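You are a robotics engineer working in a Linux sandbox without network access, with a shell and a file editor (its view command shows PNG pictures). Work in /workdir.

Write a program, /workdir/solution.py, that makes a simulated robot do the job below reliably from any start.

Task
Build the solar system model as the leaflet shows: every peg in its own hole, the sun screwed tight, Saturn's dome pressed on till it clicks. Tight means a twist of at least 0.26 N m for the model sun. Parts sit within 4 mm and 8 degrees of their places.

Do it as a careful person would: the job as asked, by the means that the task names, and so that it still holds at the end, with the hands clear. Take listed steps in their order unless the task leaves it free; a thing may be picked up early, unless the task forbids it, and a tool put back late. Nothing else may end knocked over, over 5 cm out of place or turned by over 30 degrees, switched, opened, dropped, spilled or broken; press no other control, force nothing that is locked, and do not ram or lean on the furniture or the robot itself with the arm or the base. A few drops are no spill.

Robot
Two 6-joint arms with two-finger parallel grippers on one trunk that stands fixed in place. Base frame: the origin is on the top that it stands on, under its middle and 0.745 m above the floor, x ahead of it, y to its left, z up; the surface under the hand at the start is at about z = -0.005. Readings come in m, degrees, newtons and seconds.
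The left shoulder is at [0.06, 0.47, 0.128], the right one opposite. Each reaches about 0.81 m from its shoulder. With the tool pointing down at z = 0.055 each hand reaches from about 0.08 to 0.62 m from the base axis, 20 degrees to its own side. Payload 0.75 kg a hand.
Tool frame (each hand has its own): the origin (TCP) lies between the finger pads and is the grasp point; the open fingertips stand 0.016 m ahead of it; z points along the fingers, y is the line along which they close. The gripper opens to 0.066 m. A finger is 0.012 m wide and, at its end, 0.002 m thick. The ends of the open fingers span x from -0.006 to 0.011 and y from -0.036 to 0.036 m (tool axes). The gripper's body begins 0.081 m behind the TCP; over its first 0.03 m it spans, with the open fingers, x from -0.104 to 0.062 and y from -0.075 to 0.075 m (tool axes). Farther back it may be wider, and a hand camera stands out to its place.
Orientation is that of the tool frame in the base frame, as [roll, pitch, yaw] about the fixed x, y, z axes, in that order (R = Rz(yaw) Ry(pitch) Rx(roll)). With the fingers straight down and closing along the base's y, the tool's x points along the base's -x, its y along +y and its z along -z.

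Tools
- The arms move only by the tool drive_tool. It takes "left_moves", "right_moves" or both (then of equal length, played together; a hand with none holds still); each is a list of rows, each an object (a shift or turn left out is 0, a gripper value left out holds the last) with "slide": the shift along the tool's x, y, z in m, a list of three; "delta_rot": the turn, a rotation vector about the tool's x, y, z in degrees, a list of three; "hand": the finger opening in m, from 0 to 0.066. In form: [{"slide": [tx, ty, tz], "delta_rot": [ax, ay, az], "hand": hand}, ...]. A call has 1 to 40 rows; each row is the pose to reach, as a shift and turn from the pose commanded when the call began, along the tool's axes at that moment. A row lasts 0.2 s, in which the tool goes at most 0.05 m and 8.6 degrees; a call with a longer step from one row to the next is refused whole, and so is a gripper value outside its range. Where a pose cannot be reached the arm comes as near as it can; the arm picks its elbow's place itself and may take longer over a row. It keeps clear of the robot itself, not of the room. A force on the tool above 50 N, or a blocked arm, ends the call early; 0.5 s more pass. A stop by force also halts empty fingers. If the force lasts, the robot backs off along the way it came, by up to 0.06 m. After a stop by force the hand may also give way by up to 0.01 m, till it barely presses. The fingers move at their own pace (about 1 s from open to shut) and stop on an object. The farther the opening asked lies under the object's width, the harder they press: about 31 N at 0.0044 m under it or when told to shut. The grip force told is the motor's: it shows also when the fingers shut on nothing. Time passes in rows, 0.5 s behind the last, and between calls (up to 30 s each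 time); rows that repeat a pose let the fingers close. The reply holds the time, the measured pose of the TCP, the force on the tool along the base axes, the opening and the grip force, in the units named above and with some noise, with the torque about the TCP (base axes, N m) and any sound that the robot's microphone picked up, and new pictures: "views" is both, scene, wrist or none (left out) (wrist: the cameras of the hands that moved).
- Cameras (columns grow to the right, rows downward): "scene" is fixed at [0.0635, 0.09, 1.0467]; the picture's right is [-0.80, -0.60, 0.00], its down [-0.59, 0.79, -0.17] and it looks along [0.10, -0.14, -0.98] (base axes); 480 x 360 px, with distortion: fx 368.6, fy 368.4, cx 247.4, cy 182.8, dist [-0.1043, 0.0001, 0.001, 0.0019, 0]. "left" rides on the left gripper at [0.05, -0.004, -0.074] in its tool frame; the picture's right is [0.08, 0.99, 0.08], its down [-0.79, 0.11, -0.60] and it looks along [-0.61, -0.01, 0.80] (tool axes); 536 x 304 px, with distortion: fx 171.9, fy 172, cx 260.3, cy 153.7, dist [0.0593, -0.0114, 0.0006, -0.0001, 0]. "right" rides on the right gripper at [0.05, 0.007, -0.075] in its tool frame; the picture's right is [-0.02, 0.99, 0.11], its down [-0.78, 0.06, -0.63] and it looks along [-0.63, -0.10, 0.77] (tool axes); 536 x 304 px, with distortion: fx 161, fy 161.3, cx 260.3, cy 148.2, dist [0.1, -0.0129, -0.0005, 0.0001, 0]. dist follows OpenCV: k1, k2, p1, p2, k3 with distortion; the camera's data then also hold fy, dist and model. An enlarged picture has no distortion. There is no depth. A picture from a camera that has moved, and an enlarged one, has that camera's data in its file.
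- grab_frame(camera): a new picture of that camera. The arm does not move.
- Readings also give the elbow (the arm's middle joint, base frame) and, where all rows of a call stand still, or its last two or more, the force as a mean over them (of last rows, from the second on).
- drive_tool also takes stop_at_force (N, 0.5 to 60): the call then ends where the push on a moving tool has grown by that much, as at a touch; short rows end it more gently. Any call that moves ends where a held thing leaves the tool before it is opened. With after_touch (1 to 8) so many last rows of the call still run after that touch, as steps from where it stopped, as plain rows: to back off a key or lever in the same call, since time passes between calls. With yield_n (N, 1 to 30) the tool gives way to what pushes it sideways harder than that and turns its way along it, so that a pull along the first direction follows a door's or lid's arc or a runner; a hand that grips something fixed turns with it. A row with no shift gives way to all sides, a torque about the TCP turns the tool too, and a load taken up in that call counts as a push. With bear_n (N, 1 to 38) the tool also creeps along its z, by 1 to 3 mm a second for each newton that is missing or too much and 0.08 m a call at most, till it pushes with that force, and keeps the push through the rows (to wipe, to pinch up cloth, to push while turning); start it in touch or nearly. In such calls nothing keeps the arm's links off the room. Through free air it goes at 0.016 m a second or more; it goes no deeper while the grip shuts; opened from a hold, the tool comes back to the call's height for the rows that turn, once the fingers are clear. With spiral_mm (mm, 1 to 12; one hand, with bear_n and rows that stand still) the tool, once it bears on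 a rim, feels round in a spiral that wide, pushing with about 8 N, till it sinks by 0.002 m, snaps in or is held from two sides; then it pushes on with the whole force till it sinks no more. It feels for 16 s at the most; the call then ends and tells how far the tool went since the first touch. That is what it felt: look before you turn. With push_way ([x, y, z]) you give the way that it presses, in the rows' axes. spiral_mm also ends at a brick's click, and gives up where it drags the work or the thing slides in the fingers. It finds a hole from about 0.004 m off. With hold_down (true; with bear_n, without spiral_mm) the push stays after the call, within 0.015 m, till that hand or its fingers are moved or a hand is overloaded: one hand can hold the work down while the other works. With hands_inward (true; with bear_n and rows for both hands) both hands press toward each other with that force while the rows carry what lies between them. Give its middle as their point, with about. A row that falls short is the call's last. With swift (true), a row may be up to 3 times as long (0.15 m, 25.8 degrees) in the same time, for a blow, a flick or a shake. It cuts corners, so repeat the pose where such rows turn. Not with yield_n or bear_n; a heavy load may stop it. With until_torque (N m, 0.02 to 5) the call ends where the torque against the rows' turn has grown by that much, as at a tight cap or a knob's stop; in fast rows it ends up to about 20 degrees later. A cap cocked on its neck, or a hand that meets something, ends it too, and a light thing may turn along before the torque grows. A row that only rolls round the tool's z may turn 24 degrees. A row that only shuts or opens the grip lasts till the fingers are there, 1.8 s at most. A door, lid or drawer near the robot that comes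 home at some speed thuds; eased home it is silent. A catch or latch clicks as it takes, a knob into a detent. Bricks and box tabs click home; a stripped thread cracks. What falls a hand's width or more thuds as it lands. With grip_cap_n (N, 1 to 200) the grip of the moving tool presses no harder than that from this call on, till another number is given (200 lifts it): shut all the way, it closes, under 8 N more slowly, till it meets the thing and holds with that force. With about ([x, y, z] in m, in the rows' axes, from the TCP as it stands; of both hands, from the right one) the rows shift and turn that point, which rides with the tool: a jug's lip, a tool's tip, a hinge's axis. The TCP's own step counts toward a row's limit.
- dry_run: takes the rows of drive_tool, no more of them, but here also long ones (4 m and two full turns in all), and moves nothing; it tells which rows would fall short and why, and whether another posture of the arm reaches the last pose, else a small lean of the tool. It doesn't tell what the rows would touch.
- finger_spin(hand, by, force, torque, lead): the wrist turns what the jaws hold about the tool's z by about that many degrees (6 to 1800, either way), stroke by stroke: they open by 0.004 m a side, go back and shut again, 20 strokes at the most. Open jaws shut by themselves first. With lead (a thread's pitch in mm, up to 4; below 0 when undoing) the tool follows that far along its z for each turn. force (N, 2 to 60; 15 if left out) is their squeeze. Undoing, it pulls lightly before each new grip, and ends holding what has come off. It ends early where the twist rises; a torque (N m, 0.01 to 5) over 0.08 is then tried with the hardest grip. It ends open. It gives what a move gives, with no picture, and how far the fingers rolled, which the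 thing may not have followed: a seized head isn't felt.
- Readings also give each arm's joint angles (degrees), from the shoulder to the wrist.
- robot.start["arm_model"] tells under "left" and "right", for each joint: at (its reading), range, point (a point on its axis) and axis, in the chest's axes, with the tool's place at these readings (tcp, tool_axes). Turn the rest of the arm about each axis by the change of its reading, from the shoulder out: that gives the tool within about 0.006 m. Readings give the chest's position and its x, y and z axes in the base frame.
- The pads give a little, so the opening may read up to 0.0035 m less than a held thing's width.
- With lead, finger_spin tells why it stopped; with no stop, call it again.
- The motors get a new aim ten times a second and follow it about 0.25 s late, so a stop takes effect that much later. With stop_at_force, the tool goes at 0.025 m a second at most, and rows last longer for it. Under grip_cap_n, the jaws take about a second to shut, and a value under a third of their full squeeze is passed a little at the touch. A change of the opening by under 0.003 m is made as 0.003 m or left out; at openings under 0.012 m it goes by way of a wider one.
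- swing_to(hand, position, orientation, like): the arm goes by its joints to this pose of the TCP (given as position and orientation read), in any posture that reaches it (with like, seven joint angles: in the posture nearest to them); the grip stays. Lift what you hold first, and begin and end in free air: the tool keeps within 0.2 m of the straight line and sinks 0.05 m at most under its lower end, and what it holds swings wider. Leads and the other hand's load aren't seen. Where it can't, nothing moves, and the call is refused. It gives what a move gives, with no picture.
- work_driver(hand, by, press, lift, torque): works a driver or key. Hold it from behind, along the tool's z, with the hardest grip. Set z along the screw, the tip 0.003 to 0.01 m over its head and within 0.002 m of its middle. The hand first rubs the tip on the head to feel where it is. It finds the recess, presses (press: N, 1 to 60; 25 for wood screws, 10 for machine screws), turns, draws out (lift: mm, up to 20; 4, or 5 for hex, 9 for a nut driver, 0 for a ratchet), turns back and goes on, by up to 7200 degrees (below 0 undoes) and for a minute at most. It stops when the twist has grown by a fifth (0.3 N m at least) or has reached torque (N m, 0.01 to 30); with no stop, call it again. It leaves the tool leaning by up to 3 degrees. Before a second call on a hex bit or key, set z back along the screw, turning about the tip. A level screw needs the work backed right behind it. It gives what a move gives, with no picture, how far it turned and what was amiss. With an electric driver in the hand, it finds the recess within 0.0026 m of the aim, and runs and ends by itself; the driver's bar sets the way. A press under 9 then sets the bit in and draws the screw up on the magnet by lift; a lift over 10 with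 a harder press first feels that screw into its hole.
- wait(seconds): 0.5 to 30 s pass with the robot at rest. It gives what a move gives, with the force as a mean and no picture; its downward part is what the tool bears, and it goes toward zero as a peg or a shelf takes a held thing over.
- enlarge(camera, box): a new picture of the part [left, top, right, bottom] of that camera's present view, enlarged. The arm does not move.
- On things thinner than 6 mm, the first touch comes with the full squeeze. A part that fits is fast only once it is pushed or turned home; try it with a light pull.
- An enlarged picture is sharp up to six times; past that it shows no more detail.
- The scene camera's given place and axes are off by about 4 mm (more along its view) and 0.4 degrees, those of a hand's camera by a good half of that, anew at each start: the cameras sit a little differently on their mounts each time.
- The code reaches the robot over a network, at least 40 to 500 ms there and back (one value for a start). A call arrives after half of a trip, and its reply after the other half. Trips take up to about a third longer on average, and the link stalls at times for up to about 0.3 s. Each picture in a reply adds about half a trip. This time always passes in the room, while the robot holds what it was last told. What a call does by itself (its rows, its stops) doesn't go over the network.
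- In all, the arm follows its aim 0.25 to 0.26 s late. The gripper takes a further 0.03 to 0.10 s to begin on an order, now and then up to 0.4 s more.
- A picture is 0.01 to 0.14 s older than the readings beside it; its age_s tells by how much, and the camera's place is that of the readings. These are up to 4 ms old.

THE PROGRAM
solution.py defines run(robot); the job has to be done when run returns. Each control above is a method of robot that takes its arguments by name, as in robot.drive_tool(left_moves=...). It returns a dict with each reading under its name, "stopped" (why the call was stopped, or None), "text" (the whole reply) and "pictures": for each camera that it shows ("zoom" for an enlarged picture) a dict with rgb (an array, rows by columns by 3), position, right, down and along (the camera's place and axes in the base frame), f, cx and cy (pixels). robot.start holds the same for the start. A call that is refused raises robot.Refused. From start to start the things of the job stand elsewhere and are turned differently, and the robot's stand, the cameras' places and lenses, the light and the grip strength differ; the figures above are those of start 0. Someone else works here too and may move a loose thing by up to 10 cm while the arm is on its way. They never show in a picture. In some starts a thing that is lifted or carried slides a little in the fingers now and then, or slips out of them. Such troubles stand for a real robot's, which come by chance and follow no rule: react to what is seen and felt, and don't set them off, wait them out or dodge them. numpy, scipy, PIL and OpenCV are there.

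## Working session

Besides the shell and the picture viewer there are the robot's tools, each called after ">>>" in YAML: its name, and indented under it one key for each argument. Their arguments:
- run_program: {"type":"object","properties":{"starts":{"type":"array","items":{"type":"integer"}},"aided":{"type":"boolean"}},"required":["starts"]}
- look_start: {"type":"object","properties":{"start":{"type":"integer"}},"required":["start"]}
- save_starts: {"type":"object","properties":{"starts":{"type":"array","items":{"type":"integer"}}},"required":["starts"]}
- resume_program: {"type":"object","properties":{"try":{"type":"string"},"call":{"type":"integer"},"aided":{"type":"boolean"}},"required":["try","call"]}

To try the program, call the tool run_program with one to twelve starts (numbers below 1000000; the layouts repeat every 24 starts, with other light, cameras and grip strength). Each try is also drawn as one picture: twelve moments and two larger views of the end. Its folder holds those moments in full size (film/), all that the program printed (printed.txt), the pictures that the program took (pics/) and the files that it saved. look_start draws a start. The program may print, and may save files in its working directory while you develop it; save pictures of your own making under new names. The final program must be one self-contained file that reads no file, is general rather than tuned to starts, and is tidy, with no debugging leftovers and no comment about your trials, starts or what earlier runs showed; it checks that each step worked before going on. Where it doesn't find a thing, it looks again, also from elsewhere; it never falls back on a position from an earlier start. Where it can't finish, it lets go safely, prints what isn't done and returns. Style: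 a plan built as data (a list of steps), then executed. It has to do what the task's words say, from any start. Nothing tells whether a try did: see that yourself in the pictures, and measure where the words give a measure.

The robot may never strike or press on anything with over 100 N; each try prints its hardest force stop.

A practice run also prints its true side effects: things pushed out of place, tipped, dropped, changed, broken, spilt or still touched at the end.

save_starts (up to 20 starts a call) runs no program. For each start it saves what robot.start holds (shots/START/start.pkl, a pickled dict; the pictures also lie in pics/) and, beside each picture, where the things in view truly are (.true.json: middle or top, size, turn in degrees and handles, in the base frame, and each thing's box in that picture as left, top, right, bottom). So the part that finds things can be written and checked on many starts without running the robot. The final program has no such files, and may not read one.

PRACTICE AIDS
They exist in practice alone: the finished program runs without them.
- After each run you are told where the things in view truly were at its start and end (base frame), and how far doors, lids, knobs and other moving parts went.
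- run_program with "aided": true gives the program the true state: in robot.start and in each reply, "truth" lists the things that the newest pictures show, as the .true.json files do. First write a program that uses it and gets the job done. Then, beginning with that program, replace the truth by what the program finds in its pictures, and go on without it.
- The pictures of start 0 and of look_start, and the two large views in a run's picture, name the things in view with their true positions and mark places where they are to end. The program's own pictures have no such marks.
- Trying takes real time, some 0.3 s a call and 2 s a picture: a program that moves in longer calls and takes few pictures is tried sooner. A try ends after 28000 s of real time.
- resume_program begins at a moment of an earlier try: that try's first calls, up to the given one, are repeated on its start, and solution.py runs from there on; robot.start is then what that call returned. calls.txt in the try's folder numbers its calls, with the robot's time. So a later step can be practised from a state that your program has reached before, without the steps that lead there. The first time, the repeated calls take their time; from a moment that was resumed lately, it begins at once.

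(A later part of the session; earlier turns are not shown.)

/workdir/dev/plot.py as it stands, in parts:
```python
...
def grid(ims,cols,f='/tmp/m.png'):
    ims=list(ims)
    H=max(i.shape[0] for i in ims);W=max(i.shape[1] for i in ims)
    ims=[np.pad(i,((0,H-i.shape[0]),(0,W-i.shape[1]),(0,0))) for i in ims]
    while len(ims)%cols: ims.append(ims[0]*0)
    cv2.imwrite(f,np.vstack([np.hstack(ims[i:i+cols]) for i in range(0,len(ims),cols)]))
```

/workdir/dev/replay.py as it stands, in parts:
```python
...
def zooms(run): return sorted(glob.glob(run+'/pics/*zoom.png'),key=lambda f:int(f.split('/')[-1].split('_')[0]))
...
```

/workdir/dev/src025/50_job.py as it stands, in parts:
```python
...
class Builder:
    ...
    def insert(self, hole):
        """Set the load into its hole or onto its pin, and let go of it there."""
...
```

```bash
cd /workdir && export OMP_NUM_THREADS=1 && python3 - <<'E'
import numpy as np
H=dict(mercury=(46,250),venus=(55,330),earth=(64,200),mars=(74,290),jupiter=(83.2,140),uranus=(99,355),neptune=(106.1,95),moon=(93.1,218.95),sun=(0,0))
P=dict(sun=(320,84),neptune=(421,102),jupiter=(365,150),venus=(298,36),uranus=(321,-11),earth=(293,140),mercury=(277,95),moon=(257,148),mars=(256,53))
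m=np.array([H[k][0]*np.exp(1j*np.radians(H[k][1])) for k in P]); p=np.array([complex(*v) for v in P.values()])
x=np.linalg.lstsq(np.c_[m,m*0+1],p,rcond=None)[0]; print(abs(x[0]),np.degrees(np.angle(x[0])),abs(p-x[0]*m-x[1]).round(1))
print(x[0]*91*np.exp(1j*np.radians(45))+x[1])
E
grep -n "" runs/026_start137/calls.txt | awk -F'[: ]' '$3>1090 && $3<1400 && $5!="enlarge"{n++} END{print n}'; python3 - <<'E'
import re
L=[l.split() for l in open('/workdir/runs/026_start137/calls.txt')]
k=0
for l in L:
    try: t=float(l[1])
    except: print(l); continue
    if l[3]=='enlarge':
        k+=1
        if 1000<t<1420: print(l[0],t,k,end=' | ')
E
```

```text
0.9634440274101339 -84.46911169501935 [0.  0.8 0.4 0.2 0.4 0.6 0.1 0.1 0.4]
(387.6662891885986+28.253472982637383j)
90
687 1008.3 257 | 690 1014.8 258 | 691 1015.3 259 | 705 1035.3 260 | 706 1035.8 261 | 710 1043.6 262 | 718 1055.8 263 | 723 1065.5 264 | 724 1066.0 265 | 725 1067.8 266 | 737 1085.4 267 | 738 1085.9 268 | 739 1087.7 269 | 750 1104.5 270 | 751 1104.9 271 | 752 1106.7 272 | 765 1126.1 273 | 766 1126.5 274 | 769 1137.4 275 | 777 1149.2 276 | 783 1170.0 277 | 784 1170.5 278 | 785 1172.1 279 | 796 1189.4 280 | 797 1189.8 281 | 801 1206.0 282 | 819 1238.2 283 | 820 1238.7 284 | 821 1239.2 285 | 822 1239.7 286 | 823 1240.1 287 | 824 1240.6 288 | 825 1241.1 289 | 827 1246.2 290 | 828 1246.7 291 | 829 1247.2 292 | 830 1247.7 293 | 831 1248.1 294 | 832 1248.6 295 | 833 1249.1 296 | 835 1253.3 297 | 836 1253.8 298 | 837 1254.2 299 | 838 1254.7 300 | 839 1255.2 301 | 840 1255.6 302 | 841 1256.1 303 | 843 1261.4 304 | 844 1261.8 305 | 845 1262.3 306 | 846 1262.8 307 | 847 1263.2 308 | 848 1263.7 309 | 849 1264.2 310 | 850 1264.7 311 | 852 1272.1 312 | 853 1272.6 313 | 854 1273.3 314 | 855 1273.8 315 | 856 1274.3 316 | 857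 1274.8 317 | 858 1275.2 318 | 860 1279.4 319 | 861 1279.8 320 | 862 1280.3 321 | 863 1280.8 322 | 864 1281.2 323 | 865 1281.7 324 | 866 1282.2 325 | 872 1297.3 326 | 873 1297.8 327 | 874 1298.2 328 | 875 1298.7 329 | 876 1299.2 330 | 877 1299.7 331 | 878 1300.1 332 | 880 1303.2 333 | 881 1303.7 334 | 882 1304.2 335 | 883 1304.6 336 | 884 1305.1 337 | 885 1305.6 338 | 886 1306.0 339 | 888 1313.7 340 | 889 1314.1 341 | 890 1314.6 342 | 891 1315.1 343 | 892 1315.5 344 | 893 1316.0 345 | 894 1316.5 346 | 896 1321.4 347 | 897 1321.9 348 | 898 1322.3 349 | 899 1322.8 350 | 900 1323.3 351 | 901 1323.8 352 | 902 1324.2 353 | 904 1328.8 354 | 905 1329.2 355 | 906 1329.7 356 | 907 1330.2 357 | 908 1330.6 358 | 909 1331.1 359 | 910 1331.6 360 | 912 1337.6 361 | 913 1338.1 362 | 914 1338.6 363 | 915 1339.1 364 | 916 1339.5 365 | 917 1340.0 366 | 918 1340.5 367 | 920 1346.3 368 | 921 1346.8 369 | 922 1347.3 370 | 923 1347.7 371 | 924 1348.2 372 | 925 1348.7 373 | 926 1349.1 374 | 928 1353.2 375 | 929 1353.7 376 | 930 1354.2 377 | 931 1354.7 378 | 932 1355.1 379 | 933 1355.6 380 | 934 1356.1 381 | 936 1360.2 382 | 937 1360.6 383 | 938 1361.1 384 | 939 1361.6 385 | 940 1362.1 386 | 941 1362.6 387 | 942 1363.0 388 | 944 1368.5 389 | 945 1369.0 390 | 946 1369.5 391 | 947 1369.9 392 | 948 1370.4 393 | 949 1370.9 394 | 950 1371.3 395 | 954 1381.8 396 | 955 1382.3 397 | 956 1382.8 398 | 957 1383.3 399 | 958 1383.7 400 | 959 1384.2 401 | 960 1384.7 402 | 962 1387.8 403 | 963 1388.2 404 | 964 1388.8 405 | 965 1389.3 406 | 966 1389.8 407 | 967 1390.2 408 | 968 1390.7 409 | 970 1398.2 410 | 971 1398.7 411 | 972 1399.2 412 | 973 1399.6 413 | 974 1400.1 414 | 975 1400.5 415 | 976 1401.0 416 | 978 1405.9 417 | 979 1406.4 418 | 980 1406.9 419 | 981 1407.4 420 | 982 1407.9 421 | 983 1408.4 422 | 984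 1408.8 423 | 986 1413.4 424 | 987 1413.9 425 | 988 1414.4 426 | 989 1414.9 427 | 990 1415.3 428 | 991 1415.8 429 | 992 1416.3 430 | 
```

```bash
cd /workdir && cat src/30_arm.py
```

```text
# ------------------------------------------------------------------ the arms

OPEN, BASE_RADIUS, BASE_HEIGHT = .066, .09, .07
TCP = np.zeros(3)
STIFFNESS = np.array([43, 265, 227, 78, 37, 10.4])
# How far the joints come to rest behind their aims when they turn down and when they turn up.
LAG = np.array([[-.25, -1.7, -1., 0, 0, -.4], [.35, -.35, -.1, 0, 0, .4]]) * DEG
STICKY = LAG[0] < LAG[1]
JOINT_AXES = [2, 1, 1, 2, 1, 2]
JOINT_LIMITS = np.radians([[-170, 170], [-85, 78], [22, 160], [-100, 100], [20, 120], [-165, 165]])
# Expected size of an arm's errors: joint zeros, camera shift and turn, base shift and
# tilt, lengths of upper arm and forearm.
ERROR_SIZES = np.r_[.03, .02, .02, .08, .05, .04, [.0025] * 3, [.004] * 3,
                    [.008] * 3, .006, .006, .0015, .0015]
NO_ERROR = 0 * ERROR_SIZES


class Arm:
    """One arm.  Poses are true ones unless called read or aim; the load is in tool axes."""

    def __init__(self, robot, side):
        self.robot, self.side, self.reply = robot, side, robot.start
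        model = robot.start['arm_model'][side]
        chest = np.array(robot.start['chest position'])
        points, tcp = np.array(model['point']) + chest, np.array(model['tcp']) + chest
        self.shoulder, self.sign = points[1], np.sign(points[1, 1])
        self.links = norm([points[3] - points[1], points[5] - points[3], tcp - points[5]], axis=1)
        self.lens = robot.start['pictures'][side]
        C, M = camera_pose(self.lens)
        R = rot(rotvec(np.array(model['tool_axes']).T))
        self.mount = R.T @ (C - self.read()[0]), R.T @ M
        self.error = NO_ERROR
        self.aim, self.aim_known, self.lag = self.angles, False, LAG
        self.opening, self.load, self.heard = OPEN, None, ''

    # -- kinematics

    def base(self, error):
        return self.shoulder + error[12:15], turn(0, error[15]) @ turn(1, error[16])

    def forward(self, q, error=NO_ERROR):
        p, R = self.base(error)
        upper, fore, hand = self.links + np.r_[error[17:], 0]
        for i, length in enumerate([0, upper, fore, 0, 0, hand]):
            R = R @ turn(JOINT_AXES[i], q[..., i] + error[i])
            p = p + length * R[..., 2]
        return p, R

    def joints(self, p, R, error=NO_ERROR):
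        origin, B = self.base(error)
        upper, fore, hand = self.links + np.r_[error[17:], 0]
        x, y, z = np.moveaxis((p - hand * R[..., 2] - origin) @ B, -1, 0)
        waist = np.arctan2(y, x)
        elbow = np.arccos(np.clip((x * x + y * y + z * z - upper ** 2 - fore ** 2)
                                  / (2 * upper * fore), -1, 1))
        lift = np.arctan2(np.hypot(x, y), z) - np.arctan2(fore * np.sin(elbow),
                                                          upper + fore * np.cos(elbow))
        W = inv(B @ turn(2, waist) @ turn(1, lift + elbow)) @ R
        return np.stack([waist, lift, elbow, np.arctan2(W[..., 1, 2], W[..., 0, 2]),
                         np.arccos(np.clip(W[..., 2, 2], -1, 1)),
                         np.arctan2(W[..., 2, 1], -W[..., 2, 0])], -1) - error[:6]

    def camera(self, q, error=None):
        error = self.error if error is None else error
        p, R = self.forward(q, error)
        return p + R @ (self.mount[0] + error[6:9]), R @ rot(error[9:12]) @ self.mount[1]

    def leeway(self, p, R):
        """How far the joints stay from their limits at these poses."""
        q = self.joints(p, R, self.error)
        return np.minimum(q - JOINT_LIMITS[:, 0], JOINT_LIMITS[:, 1] - q).min(-1)

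    def base_gap(self, p, R, points):
        """How far the motors' aims for these poses keep tool points off the arm's own base."""
        p, R = self.forward(self.joints(p, R, self.error) + self.lag[1])
        x, y, z = np.moveaxis(p[:, None] + points @ inv(R) - flat(self.shoulder), -1, 0)
        return np.hypot((np.hypot(x, y) - BASE_RADIUS).clip(0), (z - BASE_HEIGHT).clip(0)).min(1)

    # -- readings

    def reading(self, name):
        return self.reply[f'{self.side}_{name}']

    def read(self):
        R = Rotation.from_euler('xyz', self.reading('orientation'), degrees=True).as_matrix()
        return np.array(self.reading('position')), R

    @property
    def angles(self):
        return self.joints(*self.read())

    def pose(self):
        return self.forward(self.angles, self.error)

    def place_of(self, point=TCP):
        p, R = self.pose()
        return p + R @ point

    def held(self):
        return self.load.moved(*self.pose())

    # -- camera

    def enlarge(self, box):
        reply = self.robot.enlarge(camera=self.side, box=[int(round(b)) for b in box])
        return View(reply['pictures']['zoom'], self)

    def look(self, points=None):
        """The sharpest picture that holds those of the points which the camera can see."""
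        lens = self.lens
        size = np.array(lens['rgb'].shape[1::-1])
        if points is None:
            return self.enlarge([0, 0, *size])
        C, M = self.camera(self.angles)
        d = (points - C) @ M
        xy = np.clip(d[:, :2] / np.maximum(d[:, 2:], .01), -1.8, 1.8)
        r2 = dot(xy, xy)[:, None]
        uv = lens['f'] * xy * (1 + lens['dist'][0] * r2 + lens['dist'][1] * r2 ** 2)
        uv = np.clip(uv + [lens['cx'], lens['cy']], 0, size)
        half = size * np.clip((np.ptp(uv, axis=0) / size).max(), 1 / 5, 1) / 2
        middle = np.clip((uv.min(0) + uv.max(0)) / 2, half, size - half)
        return self.enlarge([*(middle - half), *(middle + half)])

    def scan(self):
        """Overlapping enlarged pictures of all that shows above and between the fingers."""
        size = np.array(self.lens['rgb'].shape[1::-1])
        corners = [(x, y) for y in (0, .29) for x in (0, .3, .6)] + [(.3, .58)]
        return [self.enlarge([*(size * c), *(size * np.add(c, .4))]) for c in corners]

    # -- motion

    def drive(self, aims, opening=None, **options):
        """Send the motors through these joint angles, a row each.  Tells if they fell short."""
        for first in range(0, len(aims), 40):
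            p0, R0 = self.forward(self.aim)
            rows = [{'slide': (R0.T @ (p - p0)).tolist(),
                     'delta_rot': (rotvec(R0.T @ R) / DEG).tolist()}
                    for p, R in zip(*self.forward(np.array(aims[first:first + 40])))]
            if opening is not None:
                self.opening = rows[0]['hand'] = float(np.clip(opening, 0, OPEN))
            self.reply = self.robot.drive_tool(**{self.side + '_moves': rows}, **options)
            self.heard += str(self.reply.get('heard') or '')
            self.aim = aims[first:first + 40][-1]
            stopped = self.reply['stopped'] or 'out of reach' in self.reply['text']
            if stopped or 'bear_n' in options:
                self.aim, self.aim_known = self.angles + self.lag.mean(0), False
                return stopped
        return None

    def reset_aim(self):
        """Make the motors' aim known exactly; to be done in free air."""
        if not self.aim_known:
            aim = self.angles
            self.reply = self.robot.swing_to(hand=self.side, position=self.reading('position'),
                                             orientation=self.reading('orientation'))
            self.aim, self.aim_known = aim, True

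    def lead(self, rising, still):
        """How far the aims have to lie beyond the wanted angles."""
        return np.where(still, self.lag.mean(0), np.where(rising, self.lag[1], self.lag[0]))

    def learn_lag(self, wanted, rising, gain):
        """Note by how much the joints have missed these angles, coming through free air."""
        if self.aim_known:
            change = gain * (np.array([~rising, rising]) | ~STICKY) * (wanted - self.angles)
            self.lag = LAG + np.clip(self.lag - LAG + change, -1.5 * DEG, 1.5 * DEG)

    def follow(self, path, pace=.035, touch=False, **options):
        """Drive along a finely drawn path of poses."""
        q = self.joints(*path, self.error)
        p, R = path
        cost = np.maximum(norm(np.diff(p, axis=0), axis=1) / pace,
                          norm(rotvec(inv(R[:-1]) @ R[1:]), axis=1) / (6 * DEG))
        gone = np.r_[0, np.cumsum(cost + 1e-9)]
        rows = np.r_[0, .5, np.ones(int(gone[-1])), .5].cumsum()
        q = np.stack([np.interp(rows / rows[-1] * gone[-1], gone, j) for j in q.T], -1)
        rising, still = np.gradient(q, axis=0) > 0, np.ptp(q, axis=0) <= .15 * DEG
        stopped = self.drive(q + self.lead(rising, still), **options)
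        if not touch:
            self.learn_lag(q[-1], rising[-1], .6 * ((abs(q[-1] - q[-3]) > .4 * DEG) | ~STICKY))
        return stopped

    def slide(self, goal, R=None, point=TCP, pace=.012, **options):
        """Move a point that rides with the tool straight to its goal."""
        p0, R0 = self.pose()
        t = np.linspace(0, 1, 20)[:, None]
        axes = rot(t * rotvec((R0 if R is None else R) @ R0.T)) @ R0
        line = (1 - t) * (p0 + R0 @ point) + t * goal
        return self.follow((line - axes @ point, axes), pace, **options)

    def jacobian(self, q, point):
        """Where a tool point is at these angles, and how it moves with each of them."""
        p, R = self.forward(q + 1e-5 * np.eye(7, 6), self.error)
        places = p + R @ point
        return places[6], (places[:6] - places[6]).T / 1e-5

    def approach(self, goal, R, point, way, gaps):
        """Bring a tool point exactly to the goal along a way, pausing so far short of it.

        A sticky joint either keeps its direction or stands still, and the others make up for it.
        Past the goal, the hand stops where it feels a touch.
        """
        places = goal - np.outer(gaps, way)
        self.slide(places[0], R, point, pace=.008)
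        q = self.joints(places - R @ point, R, self.error)
        rising, pace = q[-1] > q[0], abs(q[-1] - q[0]) / len(q)
        still = STICKY & (pace < np.where(pace == pace[1:3].min(), .25, .15) * DEG)
        for i in range(1, len(q)):
            before = self.angles
            wanted = np.where(still, before, q[i])
            place, J = self.jacobian(wanted, point)
            share = np.where(STICKY, .25, 1) * ~still
            wanted += share * (np.linalg.pinv(J * share, .02) @ (places[i] - place))
            aim = wanted + self.lead(rising, still)
            if gaps[i - 1] > 0:
                free = np.array(self.reading('ft_force'))
            stopped = self.drive([(self.aim + aim) / 2, aim])
            dbg('    down', mm(gaps[i]), mm(self.place_of(point) - places[i]), self.reading('ft_force'), still * 1)
            if stopped or gaps[i] < 0 and (free - self.reading('ft_force')) @ way > 3.5:
                return
            if gaps[i] > 0:
                ahead = rising == (before > wanted)
                waiting = STICKY & ahead & (abs(self.angles - before) < .05 * DEG)
                self.learn_lag(wanted, rising, ~(still | waiting) / (i + .3))

    def roll(self, angle, pace=22 * DEG, **options):
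        """Turn the last joint alone to this angle."""
        aims = np.tile(self.aim, (int(abs(angle - self.aim[5]) / pace) + 1, 1))
        aims[:, 5] = np.linspace(self.aim[5], angle, len(aims) + 1)[1:]
        return self.drive(aims, **options)

    def press(self, newtons, point=TCP, shift=TCP):
        """Lean straight down on what the hand touches at that point, by the joints' spring."""
        J = self.jacobian(self.angles, point)[1]
        torque = -newtons * J[2]
        play = (self.lag[1] - self.lag[0]) / 2 * np.tanh(torque / .3)
        aim = self.angles + self.lag.mean(0) + play + torque / STIFFNESS + np.linalg.pinv(J) @ shift
        aim[5] = self.aim[5]
        rows = int(abs(aim - self.aim).max() / (.4 * DEG)) + 2
        return self.drive(np.linspace(self.aim, aim, rows)[1:])

    def grip(self, opening, **options):
        self.drive([self.aim], opening, **options)
        self.opening = max(self.opening, self.reading('grip_width'))

    def holds(self, part):
        return -.0065 < self.reading('grip_width') - 2 * part.radius < .002

    def arc(self, poses, n=40):
        """A path through these poses that swings about the shoulder."""
        keys = []
        for p, R in poses:
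            wrist = p - self.links[2] * R[:, 2] - self.shoulder
            azimuth = np.arctan2(wrist[1], wrist[0])
            R = tool_axes(azimuth).T @ R
            lean = tip_over(UP, R[:, 2])
            keys.append([azimuth, *(turn(2, -azimuth) @ (p - self.shoulder)), *rotvec(lean),
                         rotvec(lean.T @ R)[2]])
        k = np.concatenate([np.linspace(a, b, n) for a, b in zip(keys, keys[1:])])
        p = self.shoulder + np.einsum('nij,nj->ni', turn(2, k[:, 0]), k[:, 1:4])
        return p, tool_axes(k[:, 0]) @ rot(k[:, 4:7]) @ turn(2, k[:, 7])

    def swing(self, x, y, z, heading, tilt):
        """Go to a pose high over the table; it is given for the left hand, in degrees."""
        goal = np.array([x, self.sign * y, z]), tool_axes(self.sign * heading * DEG, tilt * DEG)
        self.follow(self.arc([self.pose(), goal]))


class Calibration:
    """Fits both arms' errors, the disc's pose and the kit's scale to pictures of the disc."""

    def __init__(self, arms, disc):
        self.arms, self.disc = arms, disc
        self.sights = {arm: [] for arm in arms}
        self.usual = np.r_[disc.origin, disc.yaw, disc.scale, NO_ERROR, NO_ERROR]
        self.sizes = np.r_[.05, .05, .02, .2, .04, ERROR_SIZES, ERROR_SIZES]
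        self.state = 0 * self.sizes

    def add(self, view, covariance):
        floor = np.diag([.0002] * 3 + [.0006] * 3) ** 2
        weight = np.linalg.inv(np.linalg.cholesky(covariance + floor))
        self.sights[view.arm].append((view.joints, self.disc.local(view.C),
                                      turn(2, -self.disc.yaw) @ view.M, weight))
        self.solve()

    def apply(self, state):
        x = self.usual + state * self.sizes
        self.disc.origin, self.disc.yaw, self.disc.scale = x[:3], x[3], x[4]
        for arm, error in zip(self.arms, np.split(x[5:], 2)):
            arm.error = error

    def misfit(self, state, data):
        self.apply(state)
        out = []
        for arm, (q, place, axes, weight) in data.items():
            C, M = arm.camera(q)
            seen = turn(2, self.disc.yaw) @ axes
            shift = np.einsum('ni,nij->nj', C - self.disc.world(place), seen)
            D = inv(seen) @ M
            twist = (D - inv(D))[:, [2, 0, 1], [1, 2, 0]] / 2
            out.append(np.einsum('nij,nj->ni', weight, np.c_[shift, twist]))
        return np.concatenate(out)

    def solve(self):
        data = {arm: [np.array(c) for c in zip(*rows)] for arm, rows in self.sights.items() if rows}
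        eye = np.eye(len(self.state))
        for k in range(8):
            r = self.misfit(self.state, data)
            J = np.array([(self.misfit(self.state + 1e-4 * e, data) - r).ravel() / 1e-4
                          for e in eye])
            weighted = J / np.repeat(1 + (k > 1) * dot(r, r) / 30, 6)
            step = np.linalg.solve(weighted @ J.T + eye, weighted @ r.ravel() + self.state)
            self.state -= step
            if k > 1 and abs(step).max() < .01:
                break
        self.apply(self.state)
```

```bash
cd /workdir && export OMP_NUM_THREADS=1 && cat dev/plot.py && python3 - <<'E'
import sys; sys.path.insert(0,'dev')
from replay import *; import plot
z=zooms('runs/026_start137'); print(len(z), z[0], z[281])
ims=[cv2.imread(z[i]) for i in range(272,284)]
print(ims[0].shape)
plot.grid(ims,3)
E
```

```text
import numpy as np,cv2
COL=[(200,0,0),(0,150,0),(0,0,220),(0,150,200),(200,0,200),(0,0,0),(150,150,0),(120,120,120)]
def panel(series,title='',w=520,h=300,line=True):
    im=np.full((h,w,3),255,np.uint8)
    xs=np.concatenate([s[0] for s in series]);ys=np.concatenate([s[1] for s in series])
    x0,x1,y0,y1=np.nanmin(xs),np.nanmax(xs),np.nanmin(ys),np.nanmax(ys)
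    f=lambda x,y:(int(50+(x-x0)/(x1-x0+1e-12)*(w-60)),int(h-20-(y-y0)/(y1-y0+1e-12)*(h-40)))
    for t in np.linspace(0,1,5):
        y=y0+t*(y1-y0);x=x0+t*(x1-x0)
        cv2.line(im,f(x0,y),f(x1,y),(225,)*3);cv2.line(im,f(x,y0),f(x,y1),(225,)*3)
        cv2.putText(im,'%.3g'%y,(2,f(x0,y)[1]+4),0,.38,(0,0,0));cv2.putText(im,'%.3g'%x,(f(x,y0)[0]-20,h-5),0,.38,(0,0,0))
    for k,(x,y) in enumerate(series):
        P=[f(a,b) for a,b in zip(x,y) if np.isfinite(a+b)]
        for p in P: cv2.circle(im,p,2,COL[k%8],-1)
        if line: cv2.polylines(im,[np.array(P)],False,COL[k%8],1,cv2.LINE_AA)
    cv2.putText(im,title,(60,13),0,.45,(0,0,0)); return im
def grid(ims,cols,f='/tmp/m.png'):
    ims=list(ims)
    H=max(i.shape[0] for i in ims);W=max(i.shape[1] for i in ims)
    ims=[np.pad(i,((0,H-i.shape[0]),(0,W-i.shape[1]),(0,0))) for i in ims]
    while len(ims)%cols: ims.append(ims[0]*0)
    cv2.imwrite(f,np.vstack([np.hstack(ims[i:i+cols]) for i in range(0,len(ims),cols)]))
1025 runs/026_start137/pics/009_zoom.png runs/026_start137/pics/855_zoom.png
(306, 536, 3)
```

```bash
cd /workdir && cat src/20_view.py src/40_plan.py; cat dev/mk.sh; ls dev
```

```text
# ------------------------------------------------------------------ pictures

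# Corners of a finger in tool axes, from the middle of its pad's plane.
FINGER = np.array([[-.004, 0, .018], [.012, 0, .018], [-.004, .004, .018], [.012, .004, .018],
                   [-.02, 0, -.065], [.034, 0, -.065], [-.02, .028, -.065], [.034, .028, -.065]])


def sample(image, uv):
    uv = np.asarray(uv, 'f4')
    return cv2.remap(image, uv[..., 0], uv[..., 1], cv2.INTER_LINEAR,
                     borderMode=cv2.BORDER_REPLICATE)


def peak(response):
    """Each row's highest point: its index, its place in -1..1 and whether it lies inside."""
    n = response.shape[1]
    top = response.argmax(1)
    i, rows = np.clip(top, 1, n - 2), np.arange(len(top))
    a, b, c = response[rows, i - 1], response[rows, i], response[rows, i + 1]
    fine = i + np.clip((a - c) / (2 * (a - 2 * b + c) - 1e-9), -1, 1)
    return (rows, i), 2 * fine / (n - 1) - 1, top == i


def camera_pose(picture):
    axes = np.array([picture['right'], picture['down'], picture['along']]).T
    return np.array(picture['position'], float), rot(rotvec(axes))


class View:
    """An enlarged picture, with its camera's place C and axes M."""

    def __init__(self, picture, arm):
        self.rgb, self.f = picture['rgb'], picture['f']
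        self.middle = np.array([picture['cx'], picture['cy']])
        self.size = np.array(self.rgb.shape[1::-1])
        self.arm, self.opening = arm, arm.opening
        C, M = camera_pose(picture)
        R = M @ arm.mount[1].T
        self.joints = arm.joints(C - R @ arm.mount[0], R)
        self.place()

    def place(self, shift=0.):
        C, self.M = self.arm.camera(self.joints)
        self.C = C + shift
        self.tool = self.arm.forward(self.joints, self.arm.error)

    @cached_property
    def clear(self):
        """Where the picture is not covered by the hand's own fingers."""
        mask = np.ones(self.rgb.shape[:2], 'u1')
        for side in (1, -1):
            corners = (FINGER + [0, self.opening / 2, 0]) * [1, side, 1]
            uv = self.pixel(self.tool[0] + corners @ self.tool[1].T)
            cv2.fillConvexPoly(mask, cv2.convexHull(uv.astype('i4')), 0)
        return mask

    def edges(self):
        """Rays down through the picture's edges, the directions across them, and their widths."""
        image = cv2.GaussianBlur(np.sqrt(self.rgb + np.float32(10)), (0, 0), 1.)
        gx, gy = cv2.Sobel(image, -1, 1, 0, scale=100), cv2.Sobel(image, -1, 0, 1, scale=100)
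        strength = np.hypot(gx, gy)
        noise = np.percentile(strength[::4, ::4].max(2), 25)
        found = cv2.Canny(gx.astype('i2'), gy.astype('i2'), 25 + 2 * noise, 50 + 3 * noise,
                          L2gradient=True)
        y, x = np.nonzero(found * self.clear)
        channel = strength[y, x].argmax(1)
        rays = self.ray(np.c_[x, y])
        along = np.c_[-gy[y, x, channel], gx[y, x, channel], 0 * x] @ self.M.T
        steep = rays[:, 2] < -.45
        rays, along = rays[steep], along[steep]
        return rays, unit(np.cross(rays, along)), (rays @ self.M[:, 2]) ** 1.5 / self.f

    def shows(self, X):
        uv = self.pixel(X)
        x, y = np.moveaxis(np.clip(uv, 0, self.size - 1).astype(int), -1, 0)
        between = abs((X - self.tool[0]) @ self.tool[1][:, 1]) < self.opening / 2 - .002
        return self.inside(uv) & ((self.clear[y, x] > 0) | between)

    def pixel(self, X):
        d = (X - self.C) @ self.M
        return self.middle + self.f * d[..., :2] / np.maximum(d[..., 2:], 1e-3)

    def ray(self, uv):
        d = (uv - self.middle) / self.f
        return unit(np.concatenate([d, np.ones_like(d[..., :1])], -1) @ self.M.T)

    def inside(self, uv, margin=3):
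        return ((uv > margin) & (uv < self.size - 1 - margin)).all(-1)

    def pose_jacobian(self, X):
        d = (X - self.C) @ self.M
        x, y, z = d[:, 0] / d[:, 2], d[:, 1] / d[:, 2], d[:, 2]
        return self.f * np.stack([np.c_[-1 / z, 0 * z, x / z, x * y, -1 - x * x, y],
                                  np.c_[0 * z, -1 / z, y / z, 1 + y * y, -x * y, -x]], 1)

    def nudge(self, step):
        self.C, self.M = self.C + self.M @ step[:3], self.M @ rot(step[3:6])


# ------------------------------------------------------------------ the orbit disc

def find_marks(view, centre, half):
    """Dark holes inside bright rings on the level of centre: their places and pixels."""
    steps = np.arange(-half, half, .001)
    grid = centre + np.stack(np.meshgrid(steps, steps, [0.]), -1)[:, :, 0]
    uv = view.pixel(grid)
    light = cv2.GaussianBlur(np.log(sample(view.rgb.max(2), uv) + np.float32(12)), (0, 0), .8)

    def around(mm):
        shifts = np.round(mm * circle(12)[:, :2]).astype(int)
        return np.sort([np.roll(light, s, (0, 1)) for s in shifts], 0)

    ring = around(6)
    score = np.minimum(ring[0] - light, 2 * (ring[6] - around(11)[6])) * view.inside(uv)
    tops = (score == cv2.dilate(score, np.ones((11, 11)))) & (score > .25)
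    best = np.argsort(-score[tops])[:16]
    return grid[tops][best], uv[tops][best]


def match_marks(points, known=None):
    """Lay the hole pattern on the points: matched indices, complex turn and origin."""
    model = np.array([complex(*h[:2]) for h in HOLES.values()])
    seen = points[:, 0] + 1j * points[:, 1]
    best, result = 4.6 if known is None else 2.7, None
    for i, j in itertools.combinations(range(len(seen)), 2):
        turns = (seen[j] - seen[i]) / (model - model[:, None] + 1e-9)
        likely = abs(abs(turns) - 1) < .25 if known is None else abs(turns - known) < .25
        for a, b in zip(*np.nonzero(likely)):
            origin = seen[i] - turns[a, b] * model[a]
            gaps = abs((origin + turns[a, b] * model)[:, None] - seen)
            fits = np.maximum(0, 1 - (gaps.min(1) / .009) ** 2)
            if fits.sum() > best:
                best, result = fits.sum(), (fits > 0, gaps.argmin(1)[fits > 0], turns[a, b], origin)
    return result


def disc_lines():
    """Points on the disc's print, their normals, and the step there (0 for a bright line)."""
    circles = [(0, r, int(r * 1500), 0) for r in ORBITS] + [(0, SPOT_RADIUS, 40, -1)]
    for hole in HOLES.values():
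        circles += [(hole, MARK_RADIUS, 24, -1), (hole, HOLE_RADIUS, 12, 1)]
    rows = [(c + r * circle(n), circle(n), np.full(n, step)) for c, r, n, step in circles]
    return [np.concatenate(column) for column in zip(*rows)]


class Disc:
    """The disc's pose and the kit's scale."""
    LINES = disc_lines()

    def __init__(self, origin, yaw, scale):
        self.origin, self.yaw, self.scale = origin, yaw, scale

    @classmethod
    def find(cls, view, centre):
        match = match_marks(find_marks(view, centre, .3)[0])
        if match is None:
            return None
        origin = np.array([match[3].real, match[3].imag, centre[2]])
        return cls(origin, np.angle(match[2]), .96)

    def world(self, local):
        return self.origin + self.scale * np.asarray(local) @ turn(2, self.yaw).T

    def local(self, X):
        return (X - self.origin) @ turn(2, self.yaw) / self.scale

    def snap(self, view):
        """Roughly place a camera whose pose is far off, by the ringed holes."""
        points, uv = find_marks(view, self.origin, .24)
        match = match_marks(points, self.scale * np.exp(1j * self.yaw)) or match_marks(points)
        if match is None:
            return False
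        X, uv = self.world(list(HOLES.values()))[match[0]], uv[match[1]]
        back = turn(2, self.yaw - np.angle(match[2]))
        view.C = self.origin + back @ (view.C - [match[3].real, match[3].imag, self.origin[2]])
        view.M = back @ view.M
        for _ in range(8):
            J = view.pose_jacobian(X).reshape(-1, 6)
            damping = np.diag([1e5] * 3 + [1e3] * 3)
            view.nudge(np.linalg.solve(J.T @ J + damping, J.T @ (uv - view.pixel(X)).ravel()))
        return True

    def track(self, view):
        """Place the camera exactly by the print.  Gives the pose's covariance, or None."""
        points, normals, step = self.LINES
        X, outward = self.world(points), normals @ turn(2, self.yaw).T
        image = cv2.GaussianBlur(view.rgb.max(2).astype('f4'), (0, 0), .7)
        for reach in (.003, .002, .0012, .001):
            uv = view.pixel(X)
            n = unit(view.pixel(X + 1e-4 * np.cross(UP, outward)) - uv)[:, ::-1] * [1, -1]
            zoom = dot(view.pixel(X + 1e-4 * outward) - uv, n) / 1e-4
            n, zoom = n * np.sign(zoom)[:, None], abs(zoom)
            span, gap = np.clip(zoom * reach, 1.2, 20), np.clip(zoom * .0008, 1.5, 8)[:, None]
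            offsets = np.linspace(-1, 1, 21) * span[:, None]
            a, b, c, d, e = [sample(image, uv[:, None] + (offsets + o)[..., None] * n[:, None])
                             for o in (-gap, -.8, 0, .8, gap)]
            edge = step[:, None] * (d - b)
            at, place, ok = peak(np.where(step[:, None] == 0, c - (a + e) / 2, edge))
            ok &= view.inside(uv, 4) & (zoom > 450) & ((X - view.C) @ view.M[:, 2] > .02)
            ok &= np.where(step == 0, (c - np.maximum(a, e))[at] > 3, edge[at] > 9)
            if ok.sum() < 100:
                return None
            J = np.einsum('nij,ni->nj', view.pose_jacobian(X[ok]), n[ok])
            x, left, H = robust_step(np.c_[J, step[ok] == -1, step[ok] == 1], (place * span)[ok],
                                     [.015] * 3 + [.05] * 3 + [.15] * 2, .15, np.median(span))
            view.nudge(x)
        good = abs(left) < np.maximum(.5, .0002 * zoom[ok])
        if good.sum() < 150 or good.mean() < .65 or (good & (step[ok] != 0)).sum() < 30:
            return None
        return np.linalg.inv(H)[:6, :6] * .6 ** 2


Leaflet = namedtuple('Leaflet', 'middle axes half')


def find_leaflet(views, board):
    """The white leaflet's lower edge; if it does not show, the whole width behind the board."""
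    sides = [[way * LEAFLET_HALF, z / LEAFLET_SLOPE, z]
             for way in (1, -1) for z in np.linspace(.01, .12, 8)]
    edge = np.r_[sides, np.outer(np.linspace(-.9, .9, 8), [LEAFLET_HALF, 0, 0])]
    inward = .004 * np.repeat([[-1, 0, 0], [1, 0, 0], [0, .7, .7]], 8, axis=0)
    places = block(np.arange(-.16, .16, .004), np.arange(.13, .23, .004), [TABLE_LEVEL])
    places, best = board.world(places), .3
    found = Leaflet(board.world([0, .17, TABLE_LEVEL]), turn(2, board.yaw), BOARD_HALF[0])
    for R in turn(2, board.yaw + np.arange(-5, 6) * DEG):
        X = places[:, None] + edge @ R.T
        steps, count = np.zeros((2, *X.shape[:2]))
        for view in [view for view in views if view.shows(X[::97]).any()]:
            inner, outer = (sample(view.rgb, view.pixel(X + way * inward @ R.T)).min(-1) + 10.
                            for way in (1, -1))
            seen = view.shows(X)
            steps, count = steps + seen * np.clip(np.log(inner / outer) / .2, -1, 1), count + seen
        score = steps.sum(1) / (count.sum(1) + 30)
        if score.max() > best:
            best = score.max()
            found = Leaflet(places[score.argmax()], R, board.scale * LEAFLET_HALF)
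    dbg('leaflet', round(best, 2), found and (mm(found[0]), round((rotvec(found[1])[2] - board.yaw) / DEG)))
    return found


# ------------------------------------------------------------------ choosing poses

def hand_points(opening):
    """Points on the fingers, their rail, the cameras and the wrist, in tool axes."""
    points = [block([-.022, 0, .022], np.linspace(-.077, .077, 13), [-.07, -.098]),
              block([.042, .054, .066], [-.014, 0, .014], [-.067, -.095]),
              block(np.linspace(-.12, -.06, 5), [-.026, 0, .026], [-.092, -.14])]
    points += [.048 * circle(10) + z * UP for z in (-.135, -.17, -.205, -.24)]
    for z in (.016, .01, .004, -.004, -.014, -.025, -.036, -.047, -.06):
        low, high, thick = (np.interp(z, [-.047, .016], ends)
                            for ends in ([-.03, -.005], [.032, .011], [.027, .003]))
        ys = np.outer([1, -1], [opening / 2, opening / 2 + thick]).ravel()
        points.append(block(np.linspace(low, high, 3), ys, [z]))
    return np.concatenate(points)


def opening_for(part):
    return min(OPEN, 2 * part.radius + .016)


class Terrain:
    """The heights of all that the hands keep clear of, widened by several margins."""
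    CELL, CORNER, SHAPE = .002, np.array([-.2, -.8]), (550, 800)

    def __init__(self, board, leaflet, disc, parts, tried):
        self.middle, self.tried = disc.origin, tried
        xy = self.CORNER + self.CELL * (np.moveaxis(np.indices(self.SHAPE), 0, -1) + .5)
        X = np.dstack([xy, np.zeros(self.SHAPE)])
        x, y, _ = np.moveaxis(board.local(X), -1, 0)
        on_board = (abs(x) < BOARD_HALF[0]) & (abs(y) < BOARD_HALF[1])
        level = np.where(on_board, BOARD_LEVEL, TABLE_LEVEL)
        level[norm(disc.local(X)[..., :2], axis=-1) < DISC_RADIUS] = 0
        along, behind, _ = np.moveaxis((X - leaflet.middle) @ leaflet.axes, -1, 0)
        card = np.minimum(LEAFLET_SLOPE * (behind + .008), 10 * (leaflet.half + .035 - abs(along)))
        clutter = np.minimum(x - .39, .11)
        level = np.maximum(level, TABLE_LEVEL + np.maximum(np.minimum(card, .28), clutter))
        self.ground = board.origin[2] + board.scale * level
        for mx, my, half_x, half_y, top in FIXTURES:
            level[(abs(x - mx) < half_x) & (abs(y - my) < half_y)] = top
        height = board.origin[2] + board.scale * level
        for radius, top in ((.055, .055), (.035, .105), (.024, 1.)):
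            height[norm(xy, axis=-1) < radius] = top
        height[(abs(xy[..., 0]) < .11) & (abs(abs(xy[..., 1]) - .47) < .11)] = .025
        height[norm(abs(xy - [.06, 0]) - [0, .47], axis=-1) < .095] = .085
        for part in parts:
            bounds = part.bounds()
            X = block(*(np.arange(a, b, .0015) for a, b in zip(bounds.min(0), bounds.max(0))))
            X = X[part.contains(X)]
            np.maximum.at(height, self.cells(X), X[:, 2])
        self.maps = [cv2.dilate(height, cv2.getStructuringElement(cv2.MORPH_ELLIPSE, (n, n)))
                     for n in (3, 7, 13, 25)]
        self.maps[-1] = np.maximum(self.maps[0], np.minimum(self.maps[-1], board.origin[2] + .07))

    def cells(self, X):
        index = np.clip((X[..., :2] - self.CORNER) / self.CELL, 0, np.subtract(self.SHAPE, 1))
        return tuple(np.moveaxis(index.astype(int), -1, 0))

    def allows(self, part):
        """Whether the part could lie like this without being sunk in the ground."""
        centre, foot = (X[2] - self.ground[self.cells(X)] + .004 for X in (part.centre, part.foot))
        return centre > part.least_height and foot > -HOLE_DEPTH * (part.name in HOLES)

    def depths(self, p, R, points):
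        """For each margin, how deep these tool points would lie in the terrain."""
        X = p[:, None] + points @ inv(R)
        cells = self.cells(X)
        return np.array([(heights[cells] - X[..., 2]).max(1) for heights in self.maps])

    def rate(self, arm, goal, R, point, opening, back):
        """The cost of bringing a tool point to the goal with these axes, from so far back."""
        p = goal - np.einsum('...ij,...j', R, point)
        R = np.broadcast_to(R, p.shape + (3,))
        before = p - back * R[..., 2]
        above = flat(before) + UP * np.maximum(before[..., 2:], p[..., 2:] + .095)
        leeway = np.min([arm.leeway(place, R) for place in (p, before, above)], axis=0)
        ok, cost = leeway > 3 * DEG, np.full(leeway.shape, np.inf)
        points = hand_points(opening)
        depths = np.maximum(*(self.depths(place[ok], R[ok], points) for place in (p, before)))
        gap = np.minimum(*(arm.base_gap(place[ok], R[ok], points) for place in (p, before)))
        tilt = angle_between(R[ok][..., 2], -UP)
        elbow = arm.joints(p[ok], R[ok], arm.error)[:, 2]
        cost[ok] = (np.clip(depths[:3].T / .003, 0, [5, 1, 1]) @ [20, 4, 1]
                    + (tilt / (30 * DEG)) ** 2
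                    + np.exp(1 - leeway[ok] / (6 * DEG))
                    + np.exp((50 * DEG - elbow) / (15 * DEG))
                    + np.exp((.033 - gap) / .006))
        return cost

    def rate_holding(self, arm, part, R, point):
        """The cost of holding the part where it is."""
        cost = self.rate(arm, part.centre, R, point, opening_for(part), part.radius + .02)
        inward = flat(self.middle - part.centre)
        if norm(inward) < DISC_RADIUS:    # the camera has to see the disc
            leaning_out = (-R[..., 2] @ inward / .05).clip(0, 1)
            cost += (1 + R[..., 0] @ inward / .1) ** 2 * (.6 + leaning_out)
        for place, axes in self.tried:
            if norm(place - part.centre) < .01:
                cost += 10 * (norm(R - axes, axis=(-1, -2)) < .5)
        return cost


# Places between the pads for a ball's centre: x and z in tool axes, and a cost.
GRIP_POINTS = [(.002, .008, 0), (.002, .012, 1.5), (.005, .012, 2), (-.001, .012, 2)]
SPINS = turn(2, np.arange(24) * 15 * DEG)
Grasp = namedtuple('Grasp', 'cost arm axes point')


def grasp_table(part):
    """Ways to take the part: the tool's axes against its axis, the grip point and the cost.

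    The tool tilts about the closing line and leans across it.
    """
    most = 36 if part.name == 'sun' else 24 if part.radius > .01 else 12
    leans = [0] if part.name in SATURN else range(-most, most + 1, 12)
    tilts = [tilt for tilt in range(-136, 137, 8) if abs(abs(tilt) - part.tilt / DEG) < 73]
    shows_foot = 40 if part.name == 'sun' else 16
    rows = [(turn(0, lean * DEG) @ tool_axes(0., tilt * DEG), [x, 0, z],
             cost + (lean / 15) ** 2 + min(tilt - shows_foot, 0) ** 2 * shows_foot / 6400)
            for x, z, cost in GRIP_POINTS for lean in leans for tilt in tilts]
    if part.name == 'dome':    # the fingertips have to stay above the ring
        rows = [(tool_axes(0., np.arctan(slope)),
                 [.003 + x, 0, .0125 + .008 * abs(slope) - x * slope],
                 500 * abs(x) + 12 * abs(slope))
                for x in (-.003, 0, .003) for slope in np.linspace(-.56, .56, 9)]
    if part.name == 'ring':    # to lift it off a flat surface
        rows.append((tool_axes(0.), [.003, 0, .015], 4))
    return [np.array(column) for column in zip(*rows)]


def rate_grasps(terrain, arm, table, part):
    """For each way to hold the part as it lies: the least cost and the tool's axes for that."""
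    axes, points, costs = table
    lying = tip_over(UP, part.axis) @ turn(2, np.arctan2(part.axis[1], part.axis[0]))
    R = lying @ SPINS @ axes[:, None]
    cost = np.concatenate([terrain.rate_holding(arm, part, R[i:i + 40], points[i:i + 40, None])
                           for i in range(0, len(R), 40)])
    return cost.min(1) + costs / 2, R[np.arange(len(R)), cost.argmin(1)], points


def best_grasp(terrain, arms, part, goal):
    """The best way to take the part so that it can be put down as the goal."""
    grasps, table = [], grasp_table(part)
    for arm in arms:
        cost, axes, points = rate_grasps(terrain, arm, table, part)
        cost = cost + rate_grasps(terrain, arm, table, goal.moved(.003 * UP))[0]
        grasps.append(Grasp(cost.min(), arm, axes[cost.argmin()], points[cost.argmin()]))
    return min(grasps, key=lambda grasp: grasp.cost)
#!/bin/sh
cd /workdir; cat src/*.py "$@" dev/harness.py > solution.py; python3 -c "import ast;ast.parse(open('solution.py').read())"
__pycache__
cache.py
cases.py
d.sh
det.sh
ed.py
final.py
final025.py
harness.py
inject.py
joints.py
mk.sh
plot.py
replay.py
resume.txt
sets.py
sets2.py
show.py
sol018.py
src018
src021
src023
src024
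src025
st.py
truths.pkl
tw.py
views.py
z.py
```

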